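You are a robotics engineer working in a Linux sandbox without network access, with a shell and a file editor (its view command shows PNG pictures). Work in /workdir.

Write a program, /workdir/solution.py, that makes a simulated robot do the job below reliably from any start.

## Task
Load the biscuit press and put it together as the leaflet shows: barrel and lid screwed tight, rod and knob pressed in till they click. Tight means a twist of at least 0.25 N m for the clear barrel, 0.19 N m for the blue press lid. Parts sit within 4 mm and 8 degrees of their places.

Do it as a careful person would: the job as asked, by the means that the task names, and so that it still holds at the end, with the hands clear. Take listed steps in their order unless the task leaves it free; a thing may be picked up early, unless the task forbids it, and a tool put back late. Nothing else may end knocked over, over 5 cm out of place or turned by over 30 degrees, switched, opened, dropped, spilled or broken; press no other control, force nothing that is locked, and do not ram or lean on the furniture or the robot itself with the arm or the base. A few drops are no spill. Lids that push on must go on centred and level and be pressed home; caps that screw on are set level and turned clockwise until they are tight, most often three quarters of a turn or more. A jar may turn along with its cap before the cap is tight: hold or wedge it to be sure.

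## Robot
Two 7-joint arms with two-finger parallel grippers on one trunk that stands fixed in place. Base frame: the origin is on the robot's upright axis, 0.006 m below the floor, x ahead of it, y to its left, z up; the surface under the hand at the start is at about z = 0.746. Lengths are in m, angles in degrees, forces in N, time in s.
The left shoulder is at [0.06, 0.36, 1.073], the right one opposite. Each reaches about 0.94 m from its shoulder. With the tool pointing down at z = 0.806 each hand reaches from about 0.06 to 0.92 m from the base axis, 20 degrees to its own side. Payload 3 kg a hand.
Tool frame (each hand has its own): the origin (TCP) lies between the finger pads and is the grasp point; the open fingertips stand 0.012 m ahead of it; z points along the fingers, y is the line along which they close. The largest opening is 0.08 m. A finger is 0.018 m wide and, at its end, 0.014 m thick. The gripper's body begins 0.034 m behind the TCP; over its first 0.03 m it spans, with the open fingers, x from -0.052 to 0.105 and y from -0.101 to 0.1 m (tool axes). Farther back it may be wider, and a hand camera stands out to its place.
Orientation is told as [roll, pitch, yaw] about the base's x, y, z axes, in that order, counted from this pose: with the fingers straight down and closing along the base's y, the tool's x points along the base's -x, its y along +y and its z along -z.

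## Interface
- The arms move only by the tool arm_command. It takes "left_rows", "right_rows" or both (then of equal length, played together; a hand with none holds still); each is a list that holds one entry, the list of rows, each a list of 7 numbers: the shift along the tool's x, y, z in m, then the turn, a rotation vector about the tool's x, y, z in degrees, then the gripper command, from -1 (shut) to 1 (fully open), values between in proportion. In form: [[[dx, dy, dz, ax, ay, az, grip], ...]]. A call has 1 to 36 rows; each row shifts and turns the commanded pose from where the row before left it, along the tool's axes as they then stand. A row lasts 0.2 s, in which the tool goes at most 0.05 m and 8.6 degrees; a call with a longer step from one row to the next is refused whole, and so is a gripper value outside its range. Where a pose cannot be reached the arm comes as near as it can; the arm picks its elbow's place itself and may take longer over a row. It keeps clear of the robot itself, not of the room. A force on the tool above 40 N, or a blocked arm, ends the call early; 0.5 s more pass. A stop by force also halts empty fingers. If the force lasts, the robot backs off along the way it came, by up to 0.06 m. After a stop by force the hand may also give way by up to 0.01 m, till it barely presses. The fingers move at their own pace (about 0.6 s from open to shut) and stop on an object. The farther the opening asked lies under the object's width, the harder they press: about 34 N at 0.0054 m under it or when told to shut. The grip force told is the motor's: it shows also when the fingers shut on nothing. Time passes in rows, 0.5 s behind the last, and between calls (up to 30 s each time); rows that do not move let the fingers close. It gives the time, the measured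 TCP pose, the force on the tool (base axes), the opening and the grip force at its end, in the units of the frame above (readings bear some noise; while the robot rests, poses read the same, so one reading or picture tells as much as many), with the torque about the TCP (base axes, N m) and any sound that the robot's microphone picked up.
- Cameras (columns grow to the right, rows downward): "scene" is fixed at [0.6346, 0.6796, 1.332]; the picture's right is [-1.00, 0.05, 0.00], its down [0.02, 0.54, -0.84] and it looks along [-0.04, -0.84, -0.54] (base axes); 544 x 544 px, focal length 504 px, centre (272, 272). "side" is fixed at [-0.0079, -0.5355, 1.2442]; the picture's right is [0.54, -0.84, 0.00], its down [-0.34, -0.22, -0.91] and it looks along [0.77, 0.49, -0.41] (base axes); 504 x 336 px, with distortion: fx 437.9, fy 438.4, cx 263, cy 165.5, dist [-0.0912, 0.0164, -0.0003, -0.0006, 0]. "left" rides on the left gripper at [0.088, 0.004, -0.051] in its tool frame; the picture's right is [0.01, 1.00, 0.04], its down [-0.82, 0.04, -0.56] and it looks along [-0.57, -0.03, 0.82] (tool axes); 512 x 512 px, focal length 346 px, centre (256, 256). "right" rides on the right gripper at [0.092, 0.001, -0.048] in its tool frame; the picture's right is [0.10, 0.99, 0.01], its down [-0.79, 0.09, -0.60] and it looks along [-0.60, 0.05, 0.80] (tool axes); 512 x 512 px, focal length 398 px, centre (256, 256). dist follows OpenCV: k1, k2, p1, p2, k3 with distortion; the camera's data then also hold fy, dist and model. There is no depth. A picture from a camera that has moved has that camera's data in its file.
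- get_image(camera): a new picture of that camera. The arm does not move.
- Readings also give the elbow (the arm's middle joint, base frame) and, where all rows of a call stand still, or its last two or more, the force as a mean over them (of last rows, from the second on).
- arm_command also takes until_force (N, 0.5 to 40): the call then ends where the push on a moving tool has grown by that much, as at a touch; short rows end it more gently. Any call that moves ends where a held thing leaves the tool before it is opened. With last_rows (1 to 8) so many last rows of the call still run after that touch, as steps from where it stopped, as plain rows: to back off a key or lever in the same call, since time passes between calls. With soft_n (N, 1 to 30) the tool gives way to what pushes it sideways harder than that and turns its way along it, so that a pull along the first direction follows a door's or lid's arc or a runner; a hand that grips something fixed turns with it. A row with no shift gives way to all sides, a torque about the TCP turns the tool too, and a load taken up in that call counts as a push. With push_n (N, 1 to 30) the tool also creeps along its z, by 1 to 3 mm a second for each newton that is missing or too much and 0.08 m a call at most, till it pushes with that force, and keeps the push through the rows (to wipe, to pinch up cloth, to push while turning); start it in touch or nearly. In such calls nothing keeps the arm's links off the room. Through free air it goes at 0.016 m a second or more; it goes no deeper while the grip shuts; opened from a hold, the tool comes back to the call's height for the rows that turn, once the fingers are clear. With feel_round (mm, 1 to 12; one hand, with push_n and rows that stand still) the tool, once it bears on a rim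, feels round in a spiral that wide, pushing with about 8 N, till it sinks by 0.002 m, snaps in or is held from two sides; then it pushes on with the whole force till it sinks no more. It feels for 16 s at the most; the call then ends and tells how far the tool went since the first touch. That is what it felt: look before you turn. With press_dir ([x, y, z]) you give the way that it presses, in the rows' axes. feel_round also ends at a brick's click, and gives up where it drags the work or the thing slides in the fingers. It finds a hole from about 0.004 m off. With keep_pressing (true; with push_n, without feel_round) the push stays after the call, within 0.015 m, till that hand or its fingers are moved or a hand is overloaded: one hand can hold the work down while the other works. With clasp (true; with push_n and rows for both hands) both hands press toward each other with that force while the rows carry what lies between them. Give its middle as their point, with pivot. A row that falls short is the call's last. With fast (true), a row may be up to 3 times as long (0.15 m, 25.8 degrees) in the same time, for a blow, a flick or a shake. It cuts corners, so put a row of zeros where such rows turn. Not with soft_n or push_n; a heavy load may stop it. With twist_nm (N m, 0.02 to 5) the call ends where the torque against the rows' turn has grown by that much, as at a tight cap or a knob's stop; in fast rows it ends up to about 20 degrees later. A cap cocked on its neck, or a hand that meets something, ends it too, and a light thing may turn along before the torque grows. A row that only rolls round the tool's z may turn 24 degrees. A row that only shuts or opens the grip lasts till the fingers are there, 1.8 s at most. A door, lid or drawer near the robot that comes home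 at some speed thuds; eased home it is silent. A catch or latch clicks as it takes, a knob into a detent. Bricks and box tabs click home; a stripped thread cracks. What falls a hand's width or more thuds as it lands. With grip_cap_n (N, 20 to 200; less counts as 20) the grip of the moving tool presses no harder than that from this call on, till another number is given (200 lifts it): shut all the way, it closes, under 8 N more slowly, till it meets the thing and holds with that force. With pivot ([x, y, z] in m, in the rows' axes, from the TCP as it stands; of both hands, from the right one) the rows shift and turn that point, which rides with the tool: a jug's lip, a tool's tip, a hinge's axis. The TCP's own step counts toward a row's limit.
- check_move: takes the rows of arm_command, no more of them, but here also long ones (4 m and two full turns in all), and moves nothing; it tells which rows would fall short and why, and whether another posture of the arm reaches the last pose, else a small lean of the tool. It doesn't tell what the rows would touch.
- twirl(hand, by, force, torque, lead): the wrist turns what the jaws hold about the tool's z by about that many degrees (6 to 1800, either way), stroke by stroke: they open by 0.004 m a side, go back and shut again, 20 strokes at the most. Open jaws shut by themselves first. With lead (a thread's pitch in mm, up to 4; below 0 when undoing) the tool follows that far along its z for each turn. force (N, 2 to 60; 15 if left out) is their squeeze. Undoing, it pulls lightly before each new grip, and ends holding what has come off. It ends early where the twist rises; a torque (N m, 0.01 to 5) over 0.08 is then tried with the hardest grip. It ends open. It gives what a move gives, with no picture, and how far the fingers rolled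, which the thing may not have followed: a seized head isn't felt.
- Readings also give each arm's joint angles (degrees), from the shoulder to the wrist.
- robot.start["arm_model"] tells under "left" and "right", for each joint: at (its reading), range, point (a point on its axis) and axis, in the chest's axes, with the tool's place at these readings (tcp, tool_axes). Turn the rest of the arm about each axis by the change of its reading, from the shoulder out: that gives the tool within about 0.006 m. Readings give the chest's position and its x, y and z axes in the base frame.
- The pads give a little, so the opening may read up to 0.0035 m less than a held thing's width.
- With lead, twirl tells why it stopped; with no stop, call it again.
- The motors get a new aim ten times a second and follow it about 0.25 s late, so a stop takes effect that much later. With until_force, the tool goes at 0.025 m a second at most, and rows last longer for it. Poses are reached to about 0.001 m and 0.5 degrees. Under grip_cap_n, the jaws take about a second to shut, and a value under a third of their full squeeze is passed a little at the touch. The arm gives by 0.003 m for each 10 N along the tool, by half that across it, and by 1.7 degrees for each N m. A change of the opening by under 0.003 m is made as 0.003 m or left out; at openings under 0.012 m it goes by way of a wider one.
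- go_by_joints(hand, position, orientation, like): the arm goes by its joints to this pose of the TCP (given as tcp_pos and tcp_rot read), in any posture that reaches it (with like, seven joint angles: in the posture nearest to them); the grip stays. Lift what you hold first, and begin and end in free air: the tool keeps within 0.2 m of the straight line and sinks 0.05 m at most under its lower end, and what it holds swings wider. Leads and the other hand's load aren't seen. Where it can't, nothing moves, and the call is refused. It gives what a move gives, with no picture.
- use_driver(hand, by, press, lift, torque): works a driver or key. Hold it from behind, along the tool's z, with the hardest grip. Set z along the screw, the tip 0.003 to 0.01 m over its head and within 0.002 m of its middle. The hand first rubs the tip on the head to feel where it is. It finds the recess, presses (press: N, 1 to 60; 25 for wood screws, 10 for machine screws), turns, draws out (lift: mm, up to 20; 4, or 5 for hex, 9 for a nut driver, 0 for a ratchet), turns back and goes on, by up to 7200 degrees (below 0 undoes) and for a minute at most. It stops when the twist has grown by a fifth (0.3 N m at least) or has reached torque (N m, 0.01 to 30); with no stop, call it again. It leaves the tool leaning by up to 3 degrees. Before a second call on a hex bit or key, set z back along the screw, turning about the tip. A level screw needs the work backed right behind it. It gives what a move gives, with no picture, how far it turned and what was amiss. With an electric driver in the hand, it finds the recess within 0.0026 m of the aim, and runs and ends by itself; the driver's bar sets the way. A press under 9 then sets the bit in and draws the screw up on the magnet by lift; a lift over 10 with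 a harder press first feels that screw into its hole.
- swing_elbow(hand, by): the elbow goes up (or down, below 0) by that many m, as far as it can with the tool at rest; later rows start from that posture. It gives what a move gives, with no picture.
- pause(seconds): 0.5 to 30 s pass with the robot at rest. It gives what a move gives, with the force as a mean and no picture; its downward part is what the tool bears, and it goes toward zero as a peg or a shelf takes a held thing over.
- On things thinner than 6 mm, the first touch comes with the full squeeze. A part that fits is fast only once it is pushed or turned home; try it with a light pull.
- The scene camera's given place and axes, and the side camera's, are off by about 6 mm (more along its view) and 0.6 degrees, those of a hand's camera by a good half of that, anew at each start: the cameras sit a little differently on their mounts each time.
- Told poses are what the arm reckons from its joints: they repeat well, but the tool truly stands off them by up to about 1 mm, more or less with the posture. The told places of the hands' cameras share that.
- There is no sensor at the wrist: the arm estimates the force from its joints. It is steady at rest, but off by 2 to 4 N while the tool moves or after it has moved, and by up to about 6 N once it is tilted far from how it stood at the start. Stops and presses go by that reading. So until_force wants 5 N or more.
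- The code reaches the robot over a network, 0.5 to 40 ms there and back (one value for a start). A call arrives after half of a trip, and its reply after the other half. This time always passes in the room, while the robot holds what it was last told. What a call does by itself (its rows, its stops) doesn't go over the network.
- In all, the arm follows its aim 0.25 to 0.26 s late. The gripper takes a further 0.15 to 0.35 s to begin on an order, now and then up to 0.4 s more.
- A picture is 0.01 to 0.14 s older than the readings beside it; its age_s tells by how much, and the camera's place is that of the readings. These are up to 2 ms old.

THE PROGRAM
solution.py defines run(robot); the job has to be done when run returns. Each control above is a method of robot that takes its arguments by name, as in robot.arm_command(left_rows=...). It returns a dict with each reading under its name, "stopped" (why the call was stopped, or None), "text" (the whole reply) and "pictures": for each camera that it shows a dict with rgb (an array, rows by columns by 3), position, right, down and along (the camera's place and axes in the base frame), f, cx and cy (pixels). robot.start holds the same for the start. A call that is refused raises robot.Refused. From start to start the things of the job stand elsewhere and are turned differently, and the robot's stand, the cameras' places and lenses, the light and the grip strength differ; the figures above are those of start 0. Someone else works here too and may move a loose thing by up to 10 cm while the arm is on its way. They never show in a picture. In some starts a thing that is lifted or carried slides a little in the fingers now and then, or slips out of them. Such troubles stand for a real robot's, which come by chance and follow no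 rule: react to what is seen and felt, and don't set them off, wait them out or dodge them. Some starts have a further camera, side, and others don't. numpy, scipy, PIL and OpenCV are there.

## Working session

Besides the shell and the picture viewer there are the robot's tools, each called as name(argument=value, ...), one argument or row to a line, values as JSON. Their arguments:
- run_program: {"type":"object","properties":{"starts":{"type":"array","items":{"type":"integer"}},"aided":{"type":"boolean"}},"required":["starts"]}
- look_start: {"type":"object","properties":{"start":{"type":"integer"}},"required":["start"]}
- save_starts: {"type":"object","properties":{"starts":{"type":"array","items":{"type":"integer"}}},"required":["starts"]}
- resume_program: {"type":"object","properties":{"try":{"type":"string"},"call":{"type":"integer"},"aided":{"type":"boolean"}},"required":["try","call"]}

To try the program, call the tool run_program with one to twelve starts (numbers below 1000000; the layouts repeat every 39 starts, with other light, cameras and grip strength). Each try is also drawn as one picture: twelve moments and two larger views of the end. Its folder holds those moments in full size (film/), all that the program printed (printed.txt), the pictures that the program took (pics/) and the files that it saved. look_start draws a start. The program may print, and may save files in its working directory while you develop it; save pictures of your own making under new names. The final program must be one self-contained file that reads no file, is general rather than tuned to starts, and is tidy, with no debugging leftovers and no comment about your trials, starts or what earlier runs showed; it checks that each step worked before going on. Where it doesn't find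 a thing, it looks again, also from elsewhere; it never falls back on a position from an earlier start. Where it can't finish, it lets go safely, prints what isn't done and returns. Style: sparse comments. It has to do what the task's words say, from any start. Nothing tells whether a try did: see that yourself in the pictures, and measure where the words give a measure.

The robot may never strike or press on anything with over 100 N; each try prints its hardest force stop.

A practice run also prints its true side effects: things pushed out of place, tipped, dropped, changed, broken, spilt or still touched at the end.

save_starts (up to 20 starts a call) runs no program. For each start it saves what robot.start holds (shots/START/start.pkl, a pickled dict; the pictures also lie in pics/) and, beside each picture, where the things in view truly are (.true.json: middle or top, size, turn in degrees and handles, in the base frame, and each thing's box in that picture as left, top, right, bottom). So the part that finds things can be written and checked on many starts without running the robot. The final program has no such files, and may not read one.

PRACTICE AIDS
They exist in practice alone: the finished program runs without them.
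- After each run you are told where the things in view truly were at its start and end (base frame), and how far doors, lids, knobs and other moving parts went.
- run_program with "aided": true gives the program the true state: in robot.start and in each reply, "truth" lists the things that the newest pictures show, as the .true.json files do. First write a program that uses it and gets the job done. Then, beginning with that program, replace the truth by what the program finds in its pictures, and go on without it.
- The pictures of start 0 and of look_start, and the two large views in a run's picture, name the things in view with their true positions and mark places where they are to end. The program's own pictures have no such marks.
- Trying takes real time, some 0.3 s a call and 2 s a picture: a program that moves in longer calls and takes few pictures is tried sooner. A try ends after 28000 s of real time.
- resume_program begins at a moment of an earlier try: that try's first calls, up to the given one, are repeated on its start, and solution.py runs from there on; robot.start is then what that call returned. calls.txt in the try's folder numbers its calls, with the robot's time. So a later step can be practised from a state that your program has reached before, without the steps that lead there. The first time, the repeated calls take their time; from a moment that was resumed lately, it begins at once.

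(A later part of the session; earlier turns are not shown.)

```bash
cd /workdir && wc -l dev/*.py && cat dev/core.py dev/parts.py
```

```text
   25 dev/base0.py
   46 dev/base1.py
  200 dev/core.py
   48 dev/dbg.py
   24 dev/dbg_old.py
  126 dev/find.py
    9 dev/main.py
  140 dev/parts.py
  118 dev/plan.py
  132 dev/scene.py
  467 dev/task.py
  120 dev/view.py
 1455 total
"""Loads and assembles the biscuit press with two arms, guided by the hand cameras."""
import collections
import contextlib
import functools
import itertools

import cv2
import numpy as np
from scipy import ndimage
from scipy.spatial import cKDTree
from scipy.spatial.transform import Rotation

X, Y, Z = np.eye(3)
OPEN = 0.08
TABLE = 0.746


class Trouble(Exception):
    """A step did not work out."""


class Cramped(Trouble):
    """The hand has no room or no reach for a move."""


# Poses are 4 x 4 matrices in the base frame; angles are in degrees.

def unit(v):
    return v / np.maximum(np.linalg.norm(v, axis=-1, keepdims=True), 1e-12)


def shift(v):
    pose = np.eye(4)
    pose[:3, 3] = v
    return pose


def turn(vector, about=(0, 0, 0)):
    pose = np.eye(4)
    pose[:3, :3] = cv2.Rodrigues(np.radians(np.array(vector, float)))[0]
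    pose[:3, 3] = about - pose[:3, :3] @ about
    return pose


def apply(pose, points):
    return points @ pose[:3, :3].T + pose[:3, 3]


def between(a, b):
    """Shift and rotation vector that lead from pose a to pose b, in a's axes."""
    step = np.linalg.solve(a, b)
    return step[:3, 3], Rotation.from_matrix(step[:3, :3]).as_rotvec(degrees=True)


def tool_pose(point, yaw=0, tilt=0):
    """Fingers down and closing level. A positive tilt raises the camera's side."""
    return shift(point) @ turn(Z * yaw) @ turn(Y * (180 + tilt))


def subdivide(start, goals, step, swing):
    path = []
    for goal in goals:
        travel = goal[:3, 3] - start[:3, 3]
        spin = between(start, goal)[1]
        count = int(max(np.linalg.norm(travel) / step, np.linalg.norm(spin) / swing) - 1e-6) + 1
        path += [shift(travel * i / count) @ start @ turn(spin * i / count) for i in range(1, count + 1)]
        start = goal
    return path


class Chain:
    """Kinematics of one arm, for many postures at once."""

    REST = np.array([0, 0, 0, 120, 0, 60, -45.0])

    def __init__(self, model, start):
        chest = shift(start["chest position"])
        chest[:3, :3] = np.transpose(start["chest axes"])
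        tool = shift(model["tcp"])
        tool[:3, :3] = np.transpose(model["tool_axes"])
        self.tool = chest @ tool
        self.points = apply(chest, np.array(model["point"]))
        self.axes = unit(np.array(model["axis"]) @ chest[:3, :3].T)
        self.at = np.array(model["at"])
        self.low, self.high = np.transpose(model["range"]) + [[8], [-8]]
        self.low[3], self.low[4], self.high[4] = 42, -125, 125  # elbow not quite stretched, wrist not flipped

    def forward(self, joints):
        pose = np.tile(np.eye(4), (len(joints), 1, 1))
        points, axes = [], []
        for point, axis, angle in zip(self.points, self.axes, np.radians(joints - self.at).T):
            points.append(pose[:, :3, :3] @ point + pose[:, :3, 3])
            axes.append(pose[:, :3, :3] @ axis)
            link = np.tile(np.eye(4), (len(joints), 1, 1))
            link[:, :3, :3] = Rotation.from_rotvec(angle[:, None] * axis).as_matrix()
            link[:, :3, 3] = point - link[:, :3, :3] @ point
            pose = pose @ link
        return pose @ self.tool, np.stack(points, 1), np.stack(axes, 1)

    def solve(self, goals, rounds=36):
        """Joint angles for each goal, and by how much they miss it."""
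        goals = np.reshape(goals, (-1, 4, 4))
        joints = np.tile(self.REST, (len(goals), 1))
        for i in range(rounds):
            tool, points, axes = self.forward(joints)
            spin = Rotation.from_matrix(goals[:, :3, :3] @ tool[:, :3, :3].transpose(0, 2, 1)).as_rotvec()
            error = np.hstack([goals[:, :3, 3] - tool[:, :3, 3], 0.2 * spin])
            rates = np.concatenate([np.cross(axes, tool[:, None, :3, 3] - points), 0.2 * axes], 2)
            jacobian = rates.transpose(0, 2, 1)
            relax = np.radians(self.REST - joints)[..., None] * (0.15 if i < rounds - 6 else 0)
            relax[:, 6] = 0
            step = relax + rates @ np.linalg.solve(jacobian @ rates + 2e-4 * np.eye(6),
                                                   error[..., None] - jacobian @ relax)
            step = np.degrees(step[..., 0])
            joints += step / np.maximum(1, np.abs(step).max(1, keepdims=True) / 20)
            joints[:, :6] = np.clip(joints[:, :6], self.low[:6], self.high[:6])
        joints[:, 6] = (joints[:, 6] - self.REST[6] + 180) % 360 - 180 + self.REST[6]
        overwound = (joints[:, 6] < self.low[6]) | (joints[:, 6] > self.high[6])
        return joints, np.linalg.norm(error, axis=1) + overwound


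class Arm:
    def __init__(self, rig, side):
        self.rig, self.side = rig, side
        self.sign = 1 if side == "left" else -1
        self.chain = Chain(rig.reply["arm_model"][side], rig.reply)
        self.aim = self.pose
        self.opening = OPEN
        self.load = {}  # held parts, with their poses in the tool frame
        picture = rig.reply["pictures"][side]
        self.eye = apply(np.linalg.inv(self.pose), np.array(picture["position"]))
        along = picture["along"] @ self.pose[:3, :3]
        self.pitch = np.degrees(np.arctan2(-along[0], along[2]))
        self.mount_error, self.mount_slack = np.zeros(6), (0.003, 0.35)

    def reading(self, name):
        return np.array(self.rig.reply[f"{self.side}_{name}"])

    @property
    def pose(self):
        roll, pitch, yaw = self.reading("tcp_rot")
        return shift(self.reading("tcp_pos")) @ turn(Z * yaw) @ turn(Y * pitch) @ turn(X * roll) @ turn(Y * 180)

    @property
    def width(self):
        return float(self.reading("gripper_width"))

    @property
    def other(self):
        return next(arm for arm in self.rig.arms if arm is not self)

    def follow(self, path, **options):
        """Plays one row per pose; returns False if the arm stopped early."""
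        grip = float(min(1, 2 * self.opening / OPEN - 1))
        for i in range(0, len(path), 36):
            piece = path[i:i + 36]
            rows = [[*np.concatenate(between(a, b)).tolist(), grip] for a, b in zip([self.aim, *piece], piece)]
            self.aim = piece[-1]
            if not self.rig.command(**{f"{self.side}_rows": [rows]}, **options):
                return False
        return True

    def move(self, *goals, step=0.045, swing=8.4, **options):
        return self.follow(subdivide(self.aim, goals, step, swing), **options)

    def nudge(self, vector, **options):
        return self.move(shift(vector) @ self.aim, **options)

    def trim(self, goal, **options):
        """Moves by what the readings show to be left, which takes out the arm's lag."""
        self.aim = self.pose
        return self.move(goal, **options)

    def jaws(self, opening):
        self.opening = min(opening, OPEN)
        return self.follow([self.aim])

    def view(self):
        picture = self.rig.robot.get_image(camera=self.side)["pictures"][self.side]
        return View(picture, self.pose, self.width, self.mount_error)


class Rig:
    def __init__(self, robot):
        self.robot, self.reply = robot, robot.start
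        self.clicks = 0
        self.arms = [Arm(self, "left"), Arm(self, "right")]

    def command(self, **arguments):
        self.reply = self.robot.arm_command(**arguments)
        self.clicks += any(word in str(self.reply.get("heard")) for word in ("snap", "click"))
        cut = self.reply["stopped"] or any("out of reach" in key for key in self.reply)
        for arm in self.arms:
            for part, grip in arm.load.items():
                part.pose = arm.pose @ grip
            if cut:
                arm.aim = arm.pose
        return not cut


# Colour classes: ranges of log(red / green), log(blue / green) and log(brightness / the picture's median).
GREY = (-0.2, 0.2), (-0.25, 0.2), (-0.9, 1.5)
CLEAR = (-0.15, 0.18), (-0.22, 0.15), (-0.6, 0.7)
WHITE = (-0.16, 0.18), (-0.28, 0.15), (-0.15, 1.5)
BLACK = (-0.2, 0.2), (-0.22, 0.2), (-2.5, -0.05)
GOLD = (-0.08, 0.55), (-2.2, -0.25), (-1.4, 1.5)
TAN = (0, 0.45), (-1.3, -0.25), (-0.7, 1.2)
RED = (0.45, 2.2), (-1.2, 0.35), (-1.8, 0.8)
BLUE = (-1.2, -0.08), (0.15, 1), (-1.4, 1)
MIRROR = (-0.2, 0.45), (-0.7, 0.2), (-1, 1.5)

# Nominal shapes in mm, as tubes (inner radius, outer radius, bottom, top); one common scale is measured.
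SHAPES = {
    "foot": dict(tubes=[(24.8, 29, 0, 25)], colour=GREY),
    "disc": dict(tubes=[(0, 24, 0, 3)], colour=GOLD, stand=31),
    "barrel": dict(tubes=[(0, 23, 0, 100), (0, 23.8, 0.5, 9), (0, 23.8, 91, 99.5)], colour=CLEAR),
    "dough": dict(tubes=[(0, 19.5, 0, 80)], colour=TAN),
    "piston": dict(tubes=[(0, 20.25, 0, 12), (6, 10, 12, 28)], colour=WHITE),
    "rod": dict(tubes=[(0, 5.7, 0, 64), (0, 4, 64, 92)], colour=MIRROR, stand=4),
    "lid": dict(tubes=[(7, 28.1, 0, 26)], colour=BLUE),
    "collar": dict(tubes=[(6.7, 12, 0, 18)], colour=RED),
    "handle": dict(tubes=[(4.7, 11, 0, 16)], colour=BLACK, bar=(42, 8, 7)),
    "knob": dict(tubes=[(0, 12, 0, 19)], colour=BLUE),
}


class Part:
    """A part of the press. Its pose is that of its middle, with z along its axis."""

    scale = 1.0

    def __init__(self, name, tubes, colour, stand=0, bar=None):
        self.name, self.colour, self.stand, self.bar = name, colour, stand, bar
        self.tubes = np.array(tubes, float)
        self.tubes[:, 2:] -= self.tubes[:, 3].max() / 2
        self.pose = None

    @property
    def centre(self):
        return self.pose[:3, 3].copy()

    @property
    def length(self):
        return mm(2 * self.tubes[:, 3].max())

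    @property
    def radius(self):
        return mm(self.tubes[:, 1].max())

    @property
    def lying(self):
        return abs(self.pose[2, 2]) < 0.7

    @property
    def directed(self):
        """Whether it matters how the part is turned on the table."""
        return self.lying or bool(self.bar)

    def faces(self):
        """For each face that the part can rest on, the usual one first, the ways it may be turned."""
        yaws = [turn(Z * yaw) for yaw in range(0, 180 if self.name in ("barrel", "dough", "collar", "handle") else 360, 10)]
        upright, lying = yaws if self.bar else yaws[:1], [yaw @ turn(X * 90) for yaw in yaws]
        faces = [lying, upright] if self.name == "barrel" else [upright, lying]
        return faces + [[turn(X * 180)]] * (len(yaws) > 18)

    def holds(self, local, margin):
        """Which points (nominal mm, in the part's frame) lie in the part grown by the margin."""
        spread, height = np.hypot(local[..., 0], local[..., 1]), local[..., 2]
        inside = (np.abs(local) < np.add(self.bar, margin)).all(-1) if self.bar else False
        for inner, outer, bottom, top in self.tubes + np.array([-1, 1, -1, 1]) * margin:
            inside = inside | (spread > inner) & (spread < outer) & (height > bottom) & (height < top)
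        return inside

    def gaps(self, points, pose):
        """How far the points lie outside the part's bounds."""
        x, y, z = np.abs(apply(np.linalg.inv(pose), points)).T
        spread = np.hypot((x - mm(self.bar[0] - 7)).clip(0) if self.bar else x, y)
        return np.hypot((spread - self.radius).clip(0), (z - self.length / 2).clip(0))

    def hides(self, points, eye, pose, margin=-0.25):
        local, eye = (apply(np.linalg.inv(pose), p) / mm(1) for p in (points, eye))
        steps = np.linspace(0.8, 10, 40)[:, None, None] ** 2
        return self.holds(local + unit(eye - local) * steps, margin).any(0)

    def outline(self, pose, eye, spacing):
        """Points and directions of the edges that show from the eye."""
        toward = apply(np.linalg.inv(pose), eye) / mm(1)
        points, tangents = [], []

        def line(a, b):
            count = max(2, int(np.linalg.norm(b - a) / spacing))
            points.append(np.linspace(a, b, 2 * count + 1)[1::2])
            tangents.append(np.tile(unit(b - a), (count, 1)))

        for inner, outer, bottom, top in self.tubes:
            for radius in filter(None, (inner, outer)):
                spokes = circle(np.linspace(0, 360, max(12, int(6.3 * radius / spacing)), endpoint=False))
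                points += [radius * spokes + Z * bottom, radius * spokes + Z * top]
                tangents += [np.cross(Z, spokes)] * 2
            spread = np.hypot(*toward[:2])
            if spread > outer:
                for side in circle(np.degrees(np.arctan2(toward[1], toward[0]) + np.arccos(outer / spread) * np.array([-1, 1]))):
                    line(outer * side + Z * bottom, outer * side + Z * top)
        if self.bar:
            box = corners(np.negative(self.bar), self.bar)
            for a, b in itertools.combinations(box, 2):
                if (a != b).sum() == 1:
                    line(a, b)
        points, tangents = apply(pose, mm(np.concatenate(points))), np.concatenate(tangents) @ pose[:3, :3].T
        shown = np.linalg.norm(np.cross(tangents, unit(eye - points)), axis=1) > 0.3
        if self.colour is not CLEAR:
            shown &= ~self.hides(points, eye, pose)
        return points[shown], tangents[shown]

    def surface(self, pose=None):
        """Points spread over the outside."""
        points = [corners(np.negative(self.bar), self.bar) * [share, 1, 1] for share in np.linspace(0.3, 1, 5) if self.bar]
        for _, outer, bottom, top in self.tubes:
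            rim = outer * circle(np.linspace(0, 360, int(outer) + 4, endpoint=False))
            points += [rim + Z * height for height in np.linspace(bottom, top, int((top - bottom) / 9) + 2)]
        return apply(self.pose if pose is None else pose, mm(np.concatenate(points)))

    def patch(self, pose):
        """Points that show the part's colour from above."""
        inner, outer, bottom, top = self.tubes[0]
        if self.bar or abs(pose[2, 2]) < 0.7:
            return apply(pose, mm(np.linspace(-0.7, 0.7, 12)[:, None] * (X * self.bar[0] if self.bar else Z * -bottom)))
        height = top if pose[2, 2] > 0 else bottom
        return apply(pose, mm(circle(np.arange(0, 360, 30)) * max(0.7 * outer, (inner + outer) / 2) + Z * height))


def mm(nominal):
    return nominal * Part.scale / 1000


def circle(angles):
    angles = np.radians(angles)
    return np.stack([np.cos(angles), np.sin(angles), 0 * angles], -1)
```

```bash
cd /workdir && cat dev/view.py dev/find.py dev/scene.py
```

```text
def corners(low, high):
    return np.stack(np.meshgrid(*np.transpose([low, high])), -1).reshape(-1, 3)


def finger_boxes(width):
    """Opposite corners of the pads and of the fingers above them, in the tool frame."""
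    boxes = np.array([[[-9, 0, -5], [9, 14, 12]], [[-10.5, 2, -34], [10.5, 25, -5]]]) / 1000 + Y * width / 2
    return np.sort(np.concatenate([boxes, boxes * [1, -1, 1]]), axis=1)


def sample(image, pixels):
    flat = np.zeros((pixels.size // 512 + 1, 256, 2), np.float32)
    flat.reshape(-1)[:pixels.size] = pixels.reshape(-1)
    values = cv2.remap(image, flat, None, cv2.INTER_LINEAR).reshape(-1, *image.shape[2:])
    return values[:pixels.size // 2].reshape(pixels.shape[:-1] + image.shape[2:])


def vertex(before, at, after):
    """Where between three samples their parabola is lowest."""
    return np.clip((before - after) / (2 * (before + after - 2 * at) + 1e-6), -0.5, 0.5)


class View:
    """One picture of a hand camera. The error of its mount (shift and turn, tool axes) is shared with its other pictures."""

    def __init__(self, picture, tool, width, error):
        self.tool, self.width, self.error = tool, width, error
        self.told = shift(picture["position"])
        self.told[:3, :3] = np.transpose([picture["right"], picture["down"], picture["along"]])
        self.focal, self.centre = picture["f"], np.array([picture["cx"], picture["cy"]]) - 0.5
        self.image = np.asarray(picture["rgb"], np.float32)
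        self.mount(error)
        self.free = np.zeros(self.image.shape[:2], np.float32)
        self.free[3:-3, 3:-3] = 1
        for low, high in finger_boxes(width):
            self.blank(apply(tool, corners(low - 0.003, high + 0.003)))

    def mount(self, error):
        self.position = self.told[:3, 3] + self.tool[:3, :3] @ error[:3]
        self.axes = (turn(self.tool[:3, :3] @ error[3:]) @ self.told)[:3, :3].T

    def project(self, points):
        local = (points - self.position) @ self.axes.T
        return self.focal * local[..., :2] / np.maximum(local[..., 2:], 0.005) + self.centre

    def rays(self, pixels):
        return (pixels - self.centre) / self.focal @ self.axes[:2] + self.axes[2]

    def normals(self, points, tangents):
        along = unit(self.project(points + tangents * 1e-4) - self.project(points))
        return along[:, ::-1] * [1, -1]

    def blank(self, points):
        cv2.fillConvexPoly(self.free, cv2.convexHull(self.project(points).astype(np.int32)), 0)

    def sees(self, points):
        return sample(self.free, self.project(points)) > 0.99

    def hues(self):
        smooth = cv2.GaussianBlur(self.image, (0, 0), 1) + 8
        light = smooth.mean(2)
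        return np.log(np.dstack([smooth[..., 0] / smooth[..., 1], smooth[..., 2] / smooth[..., 1], light / np.median(light[::4, ::4])]))

    def likeness(self, colour, pixels):
        low, high = np.transpose(colour).astype(np.float32)
        hues = sample(self.hues, pixels)
        beyond = np.maximum(low - hues, hues - high).clip(0) @ np.float32([12, 8, 3])
        return (1 - beyond).clip(0)

    def grain(self):
        """The doubled angle of the edges' normals, as vectors whose length saturates with contrast."""
        smooth = cv2.GaussianBlur(np.sqrt(self.image + 8), (0, 0), 1)
        du, dv = cv2.Sobel(smooth, -1, 1, 0, scale=1 / 8), cv2.Sobel(smooth, -1, 0, 1, scale=1 / 8)
        uu, vv, uv = (cv2.GaussianBlur(product.mean(2), (0, 0), 0.8) for product in (du * du, dv * dv, du * dv))
        return np.dstack([uu - vv, 2 * uv]) / (uu + vv + 0.1 ** 2)[..., None]


def stereo(view, others):
    """Sweeps level planes through pictures taken side by side; gives the table's height and the points above it."""
    def detail(one):
        light = np.sqrt(one.image + 8)
        return cv2.GaussianBlur(light, (0, 0), 0.9) - cv2.GaussianBlur(light, (0, 0), 5)

    def height(index):
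        return view.position[2] - 1 / (0.7 + 0.06 * index)

    def landing(pixels, level):
        rays = view.rays(pixels)
        return view.position + rays * ((level - view.position[2]) / rays[:, 2])[:, None]

    frame = np.float32([[128, 64], [384, 64], [384, 256], [128, 256]])
    levels = height(np.arange(135))
    own, details = detail(view), [detail(other) for other in others]
    costs = []
    for level in levels:
        cost, valid = 0, view.free
        for other, image in zip(others, details):
            warp = cv2.getPerspectiveTransform(np.float32(other.project(landing(frame, level))), frame), own.shape[1::-1]
            cost = cost + cv2.absdiff(cv2.warpPerspective(image, *warp), own)
            valid = valid * cv2.warpPerspective(other.free, *warp, flags=cv2.INTER_NEAREST)
        costs.append(cv2.blur(cv2.transform(cost, np.ones((1, 3))) + 1000 * (1 - valid), (7, 7))[::2, ::2].copy())
    costs = np.array(costs)

    near = np.flatnonzero(np.abs(levels - TABLE) < 0.045)
    judged = costs[near].max(0) < 15
    votes = np.log(costs[near][:, judged] + 0.01).mean(1)
    top = 1 + votes[1:-1].argmin()
    table = height(near[top] + vertex(*votes[top - 1:top + 2]))

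    best = 1 + costs[1:-1].argmin(0)
    around = np.take_along_axis(costs, best + np.arange(-1, 2)[:, None, None], 0)
    rival = np.where(np.abs(np.arange(len(levels), dtype=np.int16)[:, None, None] - np.int16(best)) > 3, costs, 99).min(0)
    sure = judged & (around[1] < 0.7 * rival) & (around[1] < 0.65 * costs[levels < table + 0.005].min(0))
    rows, columns = np.nonzero(cv2.filterSpeckles(np.int16(best * sure), 0, 14, 1)[0])
    level = height(best + vertex(*around))[rows, columns]
    return table, landing(2.0 * np.stack([columns, rows], 1), level)


Fit = collections.namedtuple("Fit", "motion growth mount score")


def edges(part, pose, view, spacing, cover):
    points, tangents = part.outline(pose, view.position, spacing)
    shown = np.ones(len(points), bool)
    for other in cover:
        if other is not part:
            shown &= ~other.hides(points, view.position, other.pose)
    return points[shown], view.normals(points[shown], tangents[shown])


def match(part, pose, view, offsets, cover=()):
    """How well the picture shows the part at each offset from the pose, and how much of it is in sight there."""
    points, normals = edges(part, pose, view, 5, cover)
    if len(points) < 6:
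        return np.zeros((2, len(offsets)))
    moves = np.float32(view.project(pose[:3, 3] + offsets) - view.project(pose[:3, 3]))[:, None]
    pixels = moves + np.float32(view.project(points))
    u, v = np.float32(normals.T)
    free = sample(view.free, pixels)
    grain = sample(view.grain, pixels)
    score = (free * (grain[..., 0] * (u * u - v * v) + grain[..., 1] * 2 * u * v)).sum(1) / (free.sum(1) + 2)
    pixels = moves + np.float32(view.project(part.patch(pose)))
    tint = np.maximum(view.likeness(part.colour, pixels), 0.5 - sample(view.free, pixels)).mean(1)
    return score.clip(0) * np.minimum(1, tint / 0.6), np.clip(2.5 * free.mean(1) - 1, 0, 1)


def square(count, step):
    line = np.arange(-count, count + 1) * step
    return np.stack(np.meshgrid(line, line, [0]), -1).reshape(-1, 3)


def search(part, views, rests, cells, cover=()):
    """Scores and poses, best first, of the part in any of its resting poses near any of the cells."""
    middle = rests[0][:3, 3]
    seen = np.array([view.sees(cells + middle) for view in views])
    alike = np.array([np.max([view.likeness(part.colour, view.project(cells + point))
                              for point in (part.patch(rests[0])[::3] if len(rests) == 1 else [middle])], 0) for view in views])
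    likely = (seen * alike).sum(0) > 0.6 * seen.sum(0)
    offsets = square(8, 0.0025)
    found = []
    for tile in np.unique(np.round(cells[likely] / 0.035), axis=0) * 0.035:
        near = sorted((view for view in views if view.sees(tile + middle + offsets[::36]).mean() > 0.3),
                      key=lambda view: np.linalg.norm(view.position - tile - middle))[:4]
        for rest in rests * bool(near):
            total, weight = 0, 0.5
            for view in near:
                score, sight = match(part, shift(tile) @ rest, view, offsets, cover)
                total += sight * (0.8 * cv2.dilate(score.reshape(17, 17), np.ones((3, 3))).ravel() + 0.2 * score)
                weight += sight
                if (total / weight).max() < 0.14 and weight.min() > 1.4:
                    break
            found.append(((total / weight).max(), shift(tile + offsets[(total / weight).argmax()]) @ rest))
    return sorted(found, key=lambda item: -item[0])


def nearest_edges(view, pixels, normals, reach):
    """How far along each normal the picture's edge lies, and how clear it is."""
    steps = np.arange(-reach - 2, reach + 2.1, 0.5)
    across = pixels[:, None] + steps[:, None] * normals[:, None]
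    along = normals[:, None, ::-1] * [1, -1]
    profile = sum(sample(view.image, across + along * side) for side in (-2, -1, 0, 1, 2)) / 5
    slope = np.linalg.norm(ndimage.gaussian_filter1d(profile, 1.3, axis=1, order=1, mode="nearest"), axis=2)
    before, at, after = slope[:, :-2], slope[:, 1:-1], slope[:, 2:]
    clarity = at ** 2 / (at ** 2 + 3 ** 2 + 0.1 * at.max(1, keepdims=True) ** 2) * (at >= before) * (at > after)
    pick = np.arange(len(pixels)), (clarity * np.exp(-(steps[1:-1] / reach) ** 2)).argmax(1)
    distance = steps[1:-1][pick[1]] + 0.5 * vertex(-before[pick], -at[pick], -after[pick])
    return distance, clarity[pick] * (sample(view.free, across).min(1) > 0.99)


def fit(group, views, freedom, slack=(0, 0), axes=np.eye(3), cover=(), roam=0.006):
    """Draws a rigid group of parts onto the edges in the views.

    freedom is the expected spread of its shift and turn in the given axes and of its scale, slack that of the mounts.
    Returns the motion of the group, its change of scale, the change of the last view's mount, and how well it all matches."""
    mounts = [id(view.error) for view in views]
    slots = [slice(7 + 6 * mounts.index(mount), 13 + 6 * mounts.index(mount)) for mount in mounts]
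    spread = np.concatenate([freedom, *[np.repeat(slack, 3)] * len(views)])
    centre = group[-1].centre
    state = np.zeros(len(spread))

    def update():
        for view, slot in zip(views, slots):
            view.mount(view.error + state[slot])
        motion = shift(axes @ state[:3]) @ turn(axes @ state[3:6], centre)
        grow = shift(centre) @ np.diag([*[1 + state[6]] * 3, 1]) @ shift(-centre)
        return motion, [(part, motion @ grow @ part.pose) for part in group]

    motion, posed = update()
    for reach in [0] * bool(roam) + [5, 3, 2, 2]:
        rows, gaps, weights = [], [], []
        for view, slot in zip(views, slots):
            if not reach:
                step = 1.3 * np.linalg.norm(view.position - centre) / view.focal
                offsets = square(int(roam / step) + 1, step) @ view.axes
                jump = offsets[sum(np.prod(match(*item, view, offsets, cover), 0) for item in posed).argmax()]
            for part, pose in posed:
                points, normals = edges(part, pose, view, 1.5, cover)
                pixels = view.project(points)
                if reach:
                    gap, clarity = nearest_edges(view, pixels, normals, reach)
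                else:
                    gap, clarity = (normals * (view.project(points + jump) - pixels)).sum(1), view.sees(points)
                sight, lever = points - view.position, points - centre
                rate = view.focal * normals @ view.axes[:2] - np.outer((normals * (pixels - view.centre)).sum(1), view.axes[2])
                rate /= np.maximum(sight @ view.axes[2], 0.005)[:, None]
                row = np.zeros((len(points), len(state)))
                row[:, :7] = np.column_stack([rate @ axes, np.radians(np.cross(lever, rate)) @ axes, (lever * rate).sum(1)])
                row[:, slot] = -np.hstack([rate @ view.tool[:3, :3], np.radians(np.cross(sight, rate)) @ view.tool[:3, :3]])
                rows.append(row * spread)
                gaps.append(gap + row @ state)
                weights.append(clarity)
        rows, gaps, weights = map(np.concatenate, (rows, gaps, weights))
        solution = state / np.maximum(spread, 1e-9)
        for width in np.geomspace(reach, 0.5, 7) if reach else (100, 30, 10):
            trust = rows.T * weights / (1 + ((gaps - rows @ solution) / width) ** 2) ** 2
            solution = np.linalg.solve(trust @ rows + (2 if reach else 100) * np.eye(len(state)), trust @ gaps)
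        state = solution * spread
        motion, posed = update()
    score, sight = np.hstack([match(*item, view, np.zeros((1, 3)), cover) for view in views for item in posed])
    for view in views:
        view.mount(view.error)
    return Fit(motion, state[6], state[slots[-1]], score @ sight / (sight.sum() + 0.1))


def distance(points, to):
    return cKDTree(to).query(points)[0] if len(to) else np.full(len(points), 9.0)


class Scene:
    """What is known of the table and of the things on it."""

    CELLS = np.stack(np.meshgrid(np.arange(0.2, 1, 0.008), np.arange(-0.72, 0.72, 0.008), [0]), -1).reshape(-1, 3)
    PLAINEST_FIRST = "lid dough disc piston knob collar foot handle rod barrel".split()

    def __init__(self):
        self.parts = {name: Part(name, **shape) for name, shape in SHAPES.items()}
        self.press = []
        self.table = None
        self.clutter = self.bare = np.zeros((0, 3))  # heights count from the table
        self.mistakes = collections.defaultdict(list)

    @property
    def level(self):
        return self.table or TABLE

    def set_table(self, level):
        self.table = level
        for part in self.placed():
            part.pose[2, 3] = self.resting(part, part.pose)[2, 3]

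    def placed(self):
        return [part for part in self.parts.values() if part.pose is not None]

    def resting(self, part, pose):
        return shift(Z * (self.table + mm(part.stand) - part.surface(pose)[:, 2].min())) @ pose

    def obstacles(self, skip=()):
        points = self.clutter + Z * self.level
        for part in skip:
            if part.stand:  # the block that it stands on is flat, whatever the scan's noise says
                points = points[(np.linalg.norm(points[:, :2] - part.centre[:2], axis=1) > 0.075) | (points[:, 2] > self.table + 0.045)]
        return np.concatenate([points, *[part.surface() for part in self.placed() if part not in skip]])

    def read(self, stations):
        """Takes in a survey: triples of pictures, the middle one first."""
        views = [station[0] for station in stations]
        scans = [stereo(station[0], station[1:]) for station in stations]
        first = self.table is None
        if first:
            self.table = np.median([level for level, _ in scans])
        cloud = np.concatenate([view.position + (points - view.position) * (view.position[2] - self.table)
                                / (view.position[2] - level) for view, (level, points) in zip(views, scans)]) - Z * self.table
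        size = np.where(cloud[:, 2:] > 0.11, 0.01, 0.005)
        cloud = np.unique(np.round(cloud / size) * size, axis=0)
        self.clutter = cloud[(cloud[:, 0] > 0.2) & (cloud[:, 0] < 1.2) & (np.abs(cloud[:, 1]) < 0.85)]
        gauges = []
        for name in self.PLAINEST_FIRST:
            part = self.parts[name]
            if part not in self.press:
                self.spot(part, views)
            if part.pose is None:
                continue
            near = [view for view in views if view.sees(part.centre)]
            if part not in self.press and near:
                result = fit([part], near, [0.01, 0.01, 0.006 * first, 0, 0, 8 * part.directed, 0.05 * first], (0.002, 0.25))
                part.pose = result.motion @ part.pose
                if first and name in self.PLAINEST_FIRST[:4]:
                    gauges.append([Part.scale * (1 + result.growth),
                                   part.centre[2] - (1 + result.growth) * (part.length / 2 + mm(part.stand))])
                    Part.scale, self.table = np.median(gauges, 0)
                self.set_table(self.table)
            self.discount(part)
        self.find_bare(views)

    def discount(self, part):
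        """Takes the points that belong to the part out of the clutter."""
        shell = part.surface() - Z * self.table
        shell = np.concatenate([shell, (shell + shell.mean(0)) / 2])
        heights, top = self.clutter[:, 2], shell[:, 2].max()
        own = (distance(self.clutter[:, :2], shell[:, :2]) < 0.012 + 0.15 * np.minimum(heights, top)) & (heights < 1.3 * top + 0.02)
        self.clutter = self.clutter[~own]

    def spot(self, part, views):
        """Searches the table for a loose part: first as it usually rests, then on any face."""
        hint = self.parts["disc"] if part.name == "rod" and part.pose is None else part
        taken = np.concatenate([np.zeros((0, 3)), *[other.surface() for other in self.placed() if other is not part]])
        flat, heights = self.CELLS[:, :2], self.clutter[:, 2]

        def ranked(face):
            rests = [self.resting(part, rest) for rest in face]
            where = distance(flat, taken[:, :2]) > 0.008
            if len(rests) > 1:
                top = part.surface(rests[0])[:, 2].max() - self.table
                fitting = (heights > 0.8 * top - 0.008) & (heights < top + 0.02)
                where &= distance(flat, self.clutter[fitting, :2]) < max(part.length / 2, 0.035)
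                where &= distance(flat, self.clutter[heights > 0.14, :2]) > 0.06
            for score, pose in search(part, views, rests, self.CELLS[where]):
                score *= 0.6 ** sum(np.linalg.norm(pose[:2, 3] - wrong[:2]) < 0.012 for wrong in self.mistakes[part])
                if hint.pose is not None and np.linalg.norm(pose[:2, 3] - hint.centre[:2]) > 0.12:
                    score *= 0.65 if part.name == "rod" else 0.85
                yield score, part.stand, pose

        usual, *others = part.faces()
        found = list(ranked(usual))
        score, part.stand, pose = max(found, key=lambda item: item[0], default=(0, part.stand, None))
        part.pose = pose if score > 0.15 else None
        self.found = found

    def find_bare(self, views):
        votes = np.zeros((2, len(self.CELLS)))
        points = self.CELLS + Z * self.table
        for view in views:
            seen = view.sees(points)
            hues = sample(view.hues, view.project(points))
            middle = seen & (np.abs(points[:, 0] - 0.6) < 0.15) & (np.abs(points[:, 1]) < 0.45)
            if middle.sum() > 100:
                alike = (np.abs(hues - np.median(hues[middle], 0)) < [0.08, 0.1, 0.6]).all(1)
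                votes += seen & alike, seen
        self.bare = votes[0] > 0.3 * votes[1]

    def free_spots(self, wish, skip=()):
        """Bare places on the table, the best first: roomy, near the wished place, and away from anything tall."""
        things = self.obstacles(skip) - Z * self.table
        flat = self.CELLS[:, :2]
        room = distance(flat, np.concatenate([things[things[:, 2] > 0.008, :2], flat[~self.bare]]))
        cost = (np.linalg.norm(flat - wish, axis=1) + 4 * (0.07 - room).clip(0)
                + 2 * (0.13 - distance(flat, things[things[:, 2] > 0.04, :2])).clip(0)
                + 2 * (0.22 - distance(flat, things[things[:, 2] > 0.11, :2])).clip(0)
                + 4 * (0.17 - distance(flat, [part.centre[:2] for part in self.press if part not in skip])).clip(0))
        cost[room < 0.042] = np.inf
        while np.isfinite(cost.min()):
            best = self.CELLS[cost.argmin()]
            yield best
            cost[np.linalg.norm(self.CELLS - best, axis=1) < 0.04] = np.inf
```

```bash
cd /workdir && cat dev/plan.py dev/main.py dev/dbg.py; cat tools/build.sh
```

```text
# Opposite corners of boxes round the hand (tool frame) and round its camera (from the lens).
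BODY = np.array([[[-21, -104, -100], [21, 104, -34]], [[-53, -16, -80], [0, 16, -43]], [[0, -12, -102], [90, 12, -62]],
                 [[-25, -100, -145], [25, 100, -100]], [[-50, -50, -290], [50, 50, -97]]]) / 1000
CAMERA = np.array([[[-15, -17, -35], [5, 17, 6]], [[5, -17, -35], [22, 17, -4]]]) / 1000
AMPLE = 0.025


def body_boxes(arm):
    return np.concatenate([BODY, CAMERA + arm.eye])


def hand_points(arm):
    grids = [np.meshgrid(*[np.linspace(a, b, int((b - a) / 0.02) + 2) for a, b in zip(low, high)])
             for low, high in np.concatenate([finger_boxes(arm.width), body_boxes(arm)])]
    return apply(arm.pose, np.concatenate([np.stack(grid, -1).reshape(-1, 3) for grid in grids]))


def lowest(boxes, tool):
    return (boxes * tool[2, :3]).min(1).sum(1).min() + tool[2, 3]


def raised(pose, height):
    return shift(Z * height) @ pose


def backed(tool, length):
    return tool @ shift(-Z * length)


class Planner:
    """Picks poses and paths that the arms reach and that keep them off the things on the table."""

    def __init__(self, scene):
        self.scene = scene

    def room(self, arm, tools, width, skip=(), alone=False, stretch=0.0006):
        """The clearance at each tool pose, up to AMPLE; negative where it collides or is out of reach, and the postures."""
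        tools = np.reshape(tools, (-1, 4, 4))
        joints, miss = arm.chain.solve(tools)
        points = np.concatenate([self.scene.obstacles([*skip, *arm.load]), hand_points(arm.other)[:0 if alone else None]])
        boxes = np.concatenate([finger_boxes(width), body_boxes(arm)])
        spare = np.where(np.arange(len(boxes)) < 4, 0.0015, 0.005)
        middles, halves = boxes.mean(1), np.diff(boxes, axis=1)[:, 0] / 2
        links = arm.chain.forward(joints)[1]
        forearm = np.linspace(links[:, 5], links[:, 3], 8)
        result = cKDTree(points).query(forearm, distance_upper_bound=0.1)[0].min(0) - 0.07
        result = np.where(miss < stretch, np.minimum(result, AMPLE), -1)
        for i in np.flatnonzero(result > 0):
            local = (points - tools[i, :3, 3]) @ tools[i, :3, :3]
            local = local[(np.abs(local - [0.03, 0, -0.1]) < [0.115, 0.13, 0.22]).all(1)]
            gaps = np.linalg.norm((np.abs(local[:, None] - middles) - halves).clip(0), axis=2) - spare
            result[i] = min(gaps.min(initial=result[i]), lowest(body_boxes(arm), tools[i]) - self.scene.level - 0.004,
                            *[part.gaps(local, grip).min(initial=1) for part, grip in arm.load.items()])
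        return result, joints

    def choose(self, options, width, skip=(), alone=False):
        """The best of the options (cost, arm, poses), weighing cost against clearance and against turning the hand."""
        ranked = []
        for arm in {option[1] for option in options}:
            own = [option for option in options if option[1] is arm]
            rooms, joints = self.room(arm, [poses for _, _, poses in own], width, skip, alone)
            strains = (np.abs(joints[:, 4:] - [0, 90, -45]) - [45, 80, 125]).clip(0) @ [0.3, 0.6, 0.5]
            for (cost, _, poses), room, strain in zip(own, rooms.reshape(len(own), -1).min(1), strains.reshape(len(own), -1).max(1)):
                if room > 0:
                    turning = np.linalg.norm(between(arm.pose, poses[0])[1])
                    crossing = max(0, -arm.sign * poses[0][1, 3])
                    ranked.append((cost + strain + 0.3 / (room + 0.003) + 0.03 * turning + 100 * crossing, arm, poses))
        if not ranked:
            raise Cramped("there is no room for the hand")
        return min(ranked, key=lambda option: option[0])[1:]

    def route(self, arm, goal, height, straight=True):
        """A path by way of that height. The hand turns as its joints would, so the wrist never winds up."""
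        start = arm.pose
        ends = [raised(pose, max(0, height - pose[2, 3])) for pose in (start, goal)]
        joints, miss = arm.chain.solve(ends)
        stops = arm.chain.forward(np.linspace(*joints, 7 if np.linalg.norm(between(start, goal)[1]) > 15 else 2))[0]
        for i in (0, -1):
            if miss[i] < 0.002:
                stops[i] = ends[i]
        if straight:
            stops[:, :3, 3] = np.linspace(stops[0, :3, 3], stops[-1, :3, 3], len(stops))
        first = [stops[0]] * 2 if height > start[2, 3] else []
        last = [stops[-1]] * 2 if height > goal[2, 3] else []
        return subdivide(start, [*first, *stops[1:-1], *last, goal], 0.04, 8.4)

    def travel(self, arm, goal, opening=None):
        """Moves through free air, as low as is safe."""
        if opening is not None:
            arm.opening = min(opening, OPEN)
        width = max(arm.width, arm.opening)
        best = (-1, None)
        top = max(arm.pose[2, 3], goal[2, 3])
        for straight, extra in itertools.product((True, False), (-1, 0, 0.04, 0.09, 0.15, 0.22, 0.3)):
            path = self.route(arm, goal, top + extra, straight)
            rooms = self.room(arm, [arm.pose, *subdivide(arm.pose, path, 0.014, 8.5)], width, stretch=0.008)[0]
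            wanted = min(0.015, 0.8 * rooms[0], 0.8 * rooms[-1])
            first = np.argmax(rooms > 0)
            best = max(best, (rooms[min(first, 3):].min(), path), key=lambda item: item[0])
            if best[0] >= max(wanted, 1e-6 if rooms[0] > 0 else 0.005):
                break
        if best[0] <= 0:
            raise Cramped("there is no free way for the hand")
        arm.aim = arm.pose
        if not arm.follow(best[1]):
            raise Trouble(f"the {arm.side} arm stopped on its way")

    def station(self, arm, x, y, lean):
        """The tool pose that puts the camera high over a place on the arm's side, leaning ahead."""
        tool = tool_pose((0, 0, 0), 0, arm.pitch - lean)
        return shift([x, y * arm.sign, TABLE + 0.425] - tool[:3, :3] @ arm.eye) @ tool

    def park(self, arm):
        goal = self.station(arm, 0.36, 0.43, 12)
        if np.linalg.norm(between(arm.pose, goal)[0]) > 0.03:
            self.travel(arm, goal)


def run(robot):
    job = Job(robot)
    for name, step in job.steps():
        print("STEP", name)
        step()
    for arm in job.arms:
        job.plan.park(arm)


import pickle, traceback, time
T = {}; LOG = []; FITS = []; N = [0]
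def _f(v, k=1000, d=1): return '[' + ' '.join(f'{x * k:.{d}f}' for x in np.ravel(v)) + ']'
class Spy:
    def __init__(s, robot): s.r = robot; s.start = s.take(robot.start); s.Refused = robot.Refused
    def take(s, r):
        for t in r.get('truth', []):
            n = t['name'].split()[-1] if t['name'] != 'chilled dough log' else 'dough'; t['call'] = N[0]; T[n] = t
        return r
    def get_image(s, **a): N[0] += 1; return s.take(s.r.get_image(**a))
    def arm_command(s, **a):
        N[0] += 1; l = s.take(s.r.arm_command(**a)); h = 'left' if 'left_rows' in a else 'right'; o = 'right' if h == 'left' else 'left'
        ex = {k[:70]: str(v)[:(30 if 'changed by as much' in str(v) else 160)] for k, v in l.items() if not k.startswith(('stops so far', 'stopped in', 'left_', 'right_', 'chest', 'truth', 'pictures', 'text', 'left joints', 'right joints', 'arm_model')) and k != 't' and v is not None}
        who = [f.name for f in traceback.extract_stack() if f.name not in ('follow', 'move', 'command', 'arm_command', 'w', '<lambda>')][-2:]
        print('  .', N[0], '/'.join(who), h[0], len(a[h + '_rows'][0]), l['t'], _f(l[h + '_tcp_pos']), _f(l[h + '_tcp_rot'], 1), 'F', _f(l[h + '_force'], 1), 'Tz', l[h + '_torque'][2], l[o + '_torque'][2], 'w', _f(l[h + '_gripper_width']), l[h + '_finger_force'], ('!! %s' % ex) if ex else '')
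        return l
_view = Arm.view
def view(a):
    v = _view(a); v.n = N[0]; v.side = a.side
    LOG.append(dict(n=N[0], side=a.side, tool=v.tool, width=v.width, error=a.mount_error.copy(), k=Part.scale, table=JOB.scene.table, load={p.name: g for p, g in a.load.items()},
                    poses={p.name: p.pose.copy() for p in JOB.scene.placed()}, press=[p.name for p in JOB.press], T={n: t for n, t in T.items() if n in SHAPES}))
    return v
Arm.view = view
_fit = fit
def fit(group, views, freedom, *a, **k):
    r = _fit(group, views, freedom, *a, **k); who = traceback.extract_stack()[-2].name; p = group[-1]; c = (r.motion @ p.pose)[:3, 3]
    FITS.append(dict(who=who, group={q.name: q.pose.copy() for q in group}, views=[v.n for v in views], freedom=freedom, cover={q.name: q.pose.copy() for q in k.get('cover', ())}, result=tuple(r)))
    print('  fit', who, p.name, [v.n for v in views][-2:], 'at', _f(c), 'moved', _f(c - p.centre), 'err', _f(c - T[p.name]['centre']) if p.name in T else '', 'grow %.1f%%' % (100 * r.growth), 'mount', _f(r.mount[:3]), _f(r.mount[3:], 1, 2), 'score %.2f' % r.score)
    return r
def wrap(cls, name):
    f = getattr(cls, name)
    def w(s, *a, **k):
        print(' >', name, N[0], *[getattr(x, 'name', None) or getattr(x, 'side', None) or (x if isinstance(x, str) else '') for x in a])
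        try: return f(s, *a, **k)
        except Trouble as e: print(' <', name, N[0], 'TROUBLE', e); raise
    setattr(cls, name, w)
for _n in 'survey pick set_down add sink steady screw tighten_barrel tighten_lid click calibrate recover'.split():
    if hasattr(Job, _n): wrap(Job, _n)
_init = Job.__init__
def init(s, r):
    global JOB; JOB = s; _init(s, r)
Job.__init__ = init
_run = run
def run(robot):
    try: _run(Spy(robot))
    except Exception: print('CRASH', traceback.format_exc()[-1500:])
    print('END k %.4f table %.4f cpu %.0f' % (Part.scale, JOB.scene.table or 0, time.process_time()))
    pickle.dump((LOG, FITS), open('log.pkl', 'wb'))
#!/bin/bash
# build.sh [final]
cd /workdir/dev; cat core.py parts.py view.py find.py scene.py plan.py task.py main.py > ../solution.py
[ "$1" = final ] || cat dbg.py >> ../solution.py
python3 -c "import ast;ast.parse(open('../solution.py').read())" && wc -l ../solution.py
```

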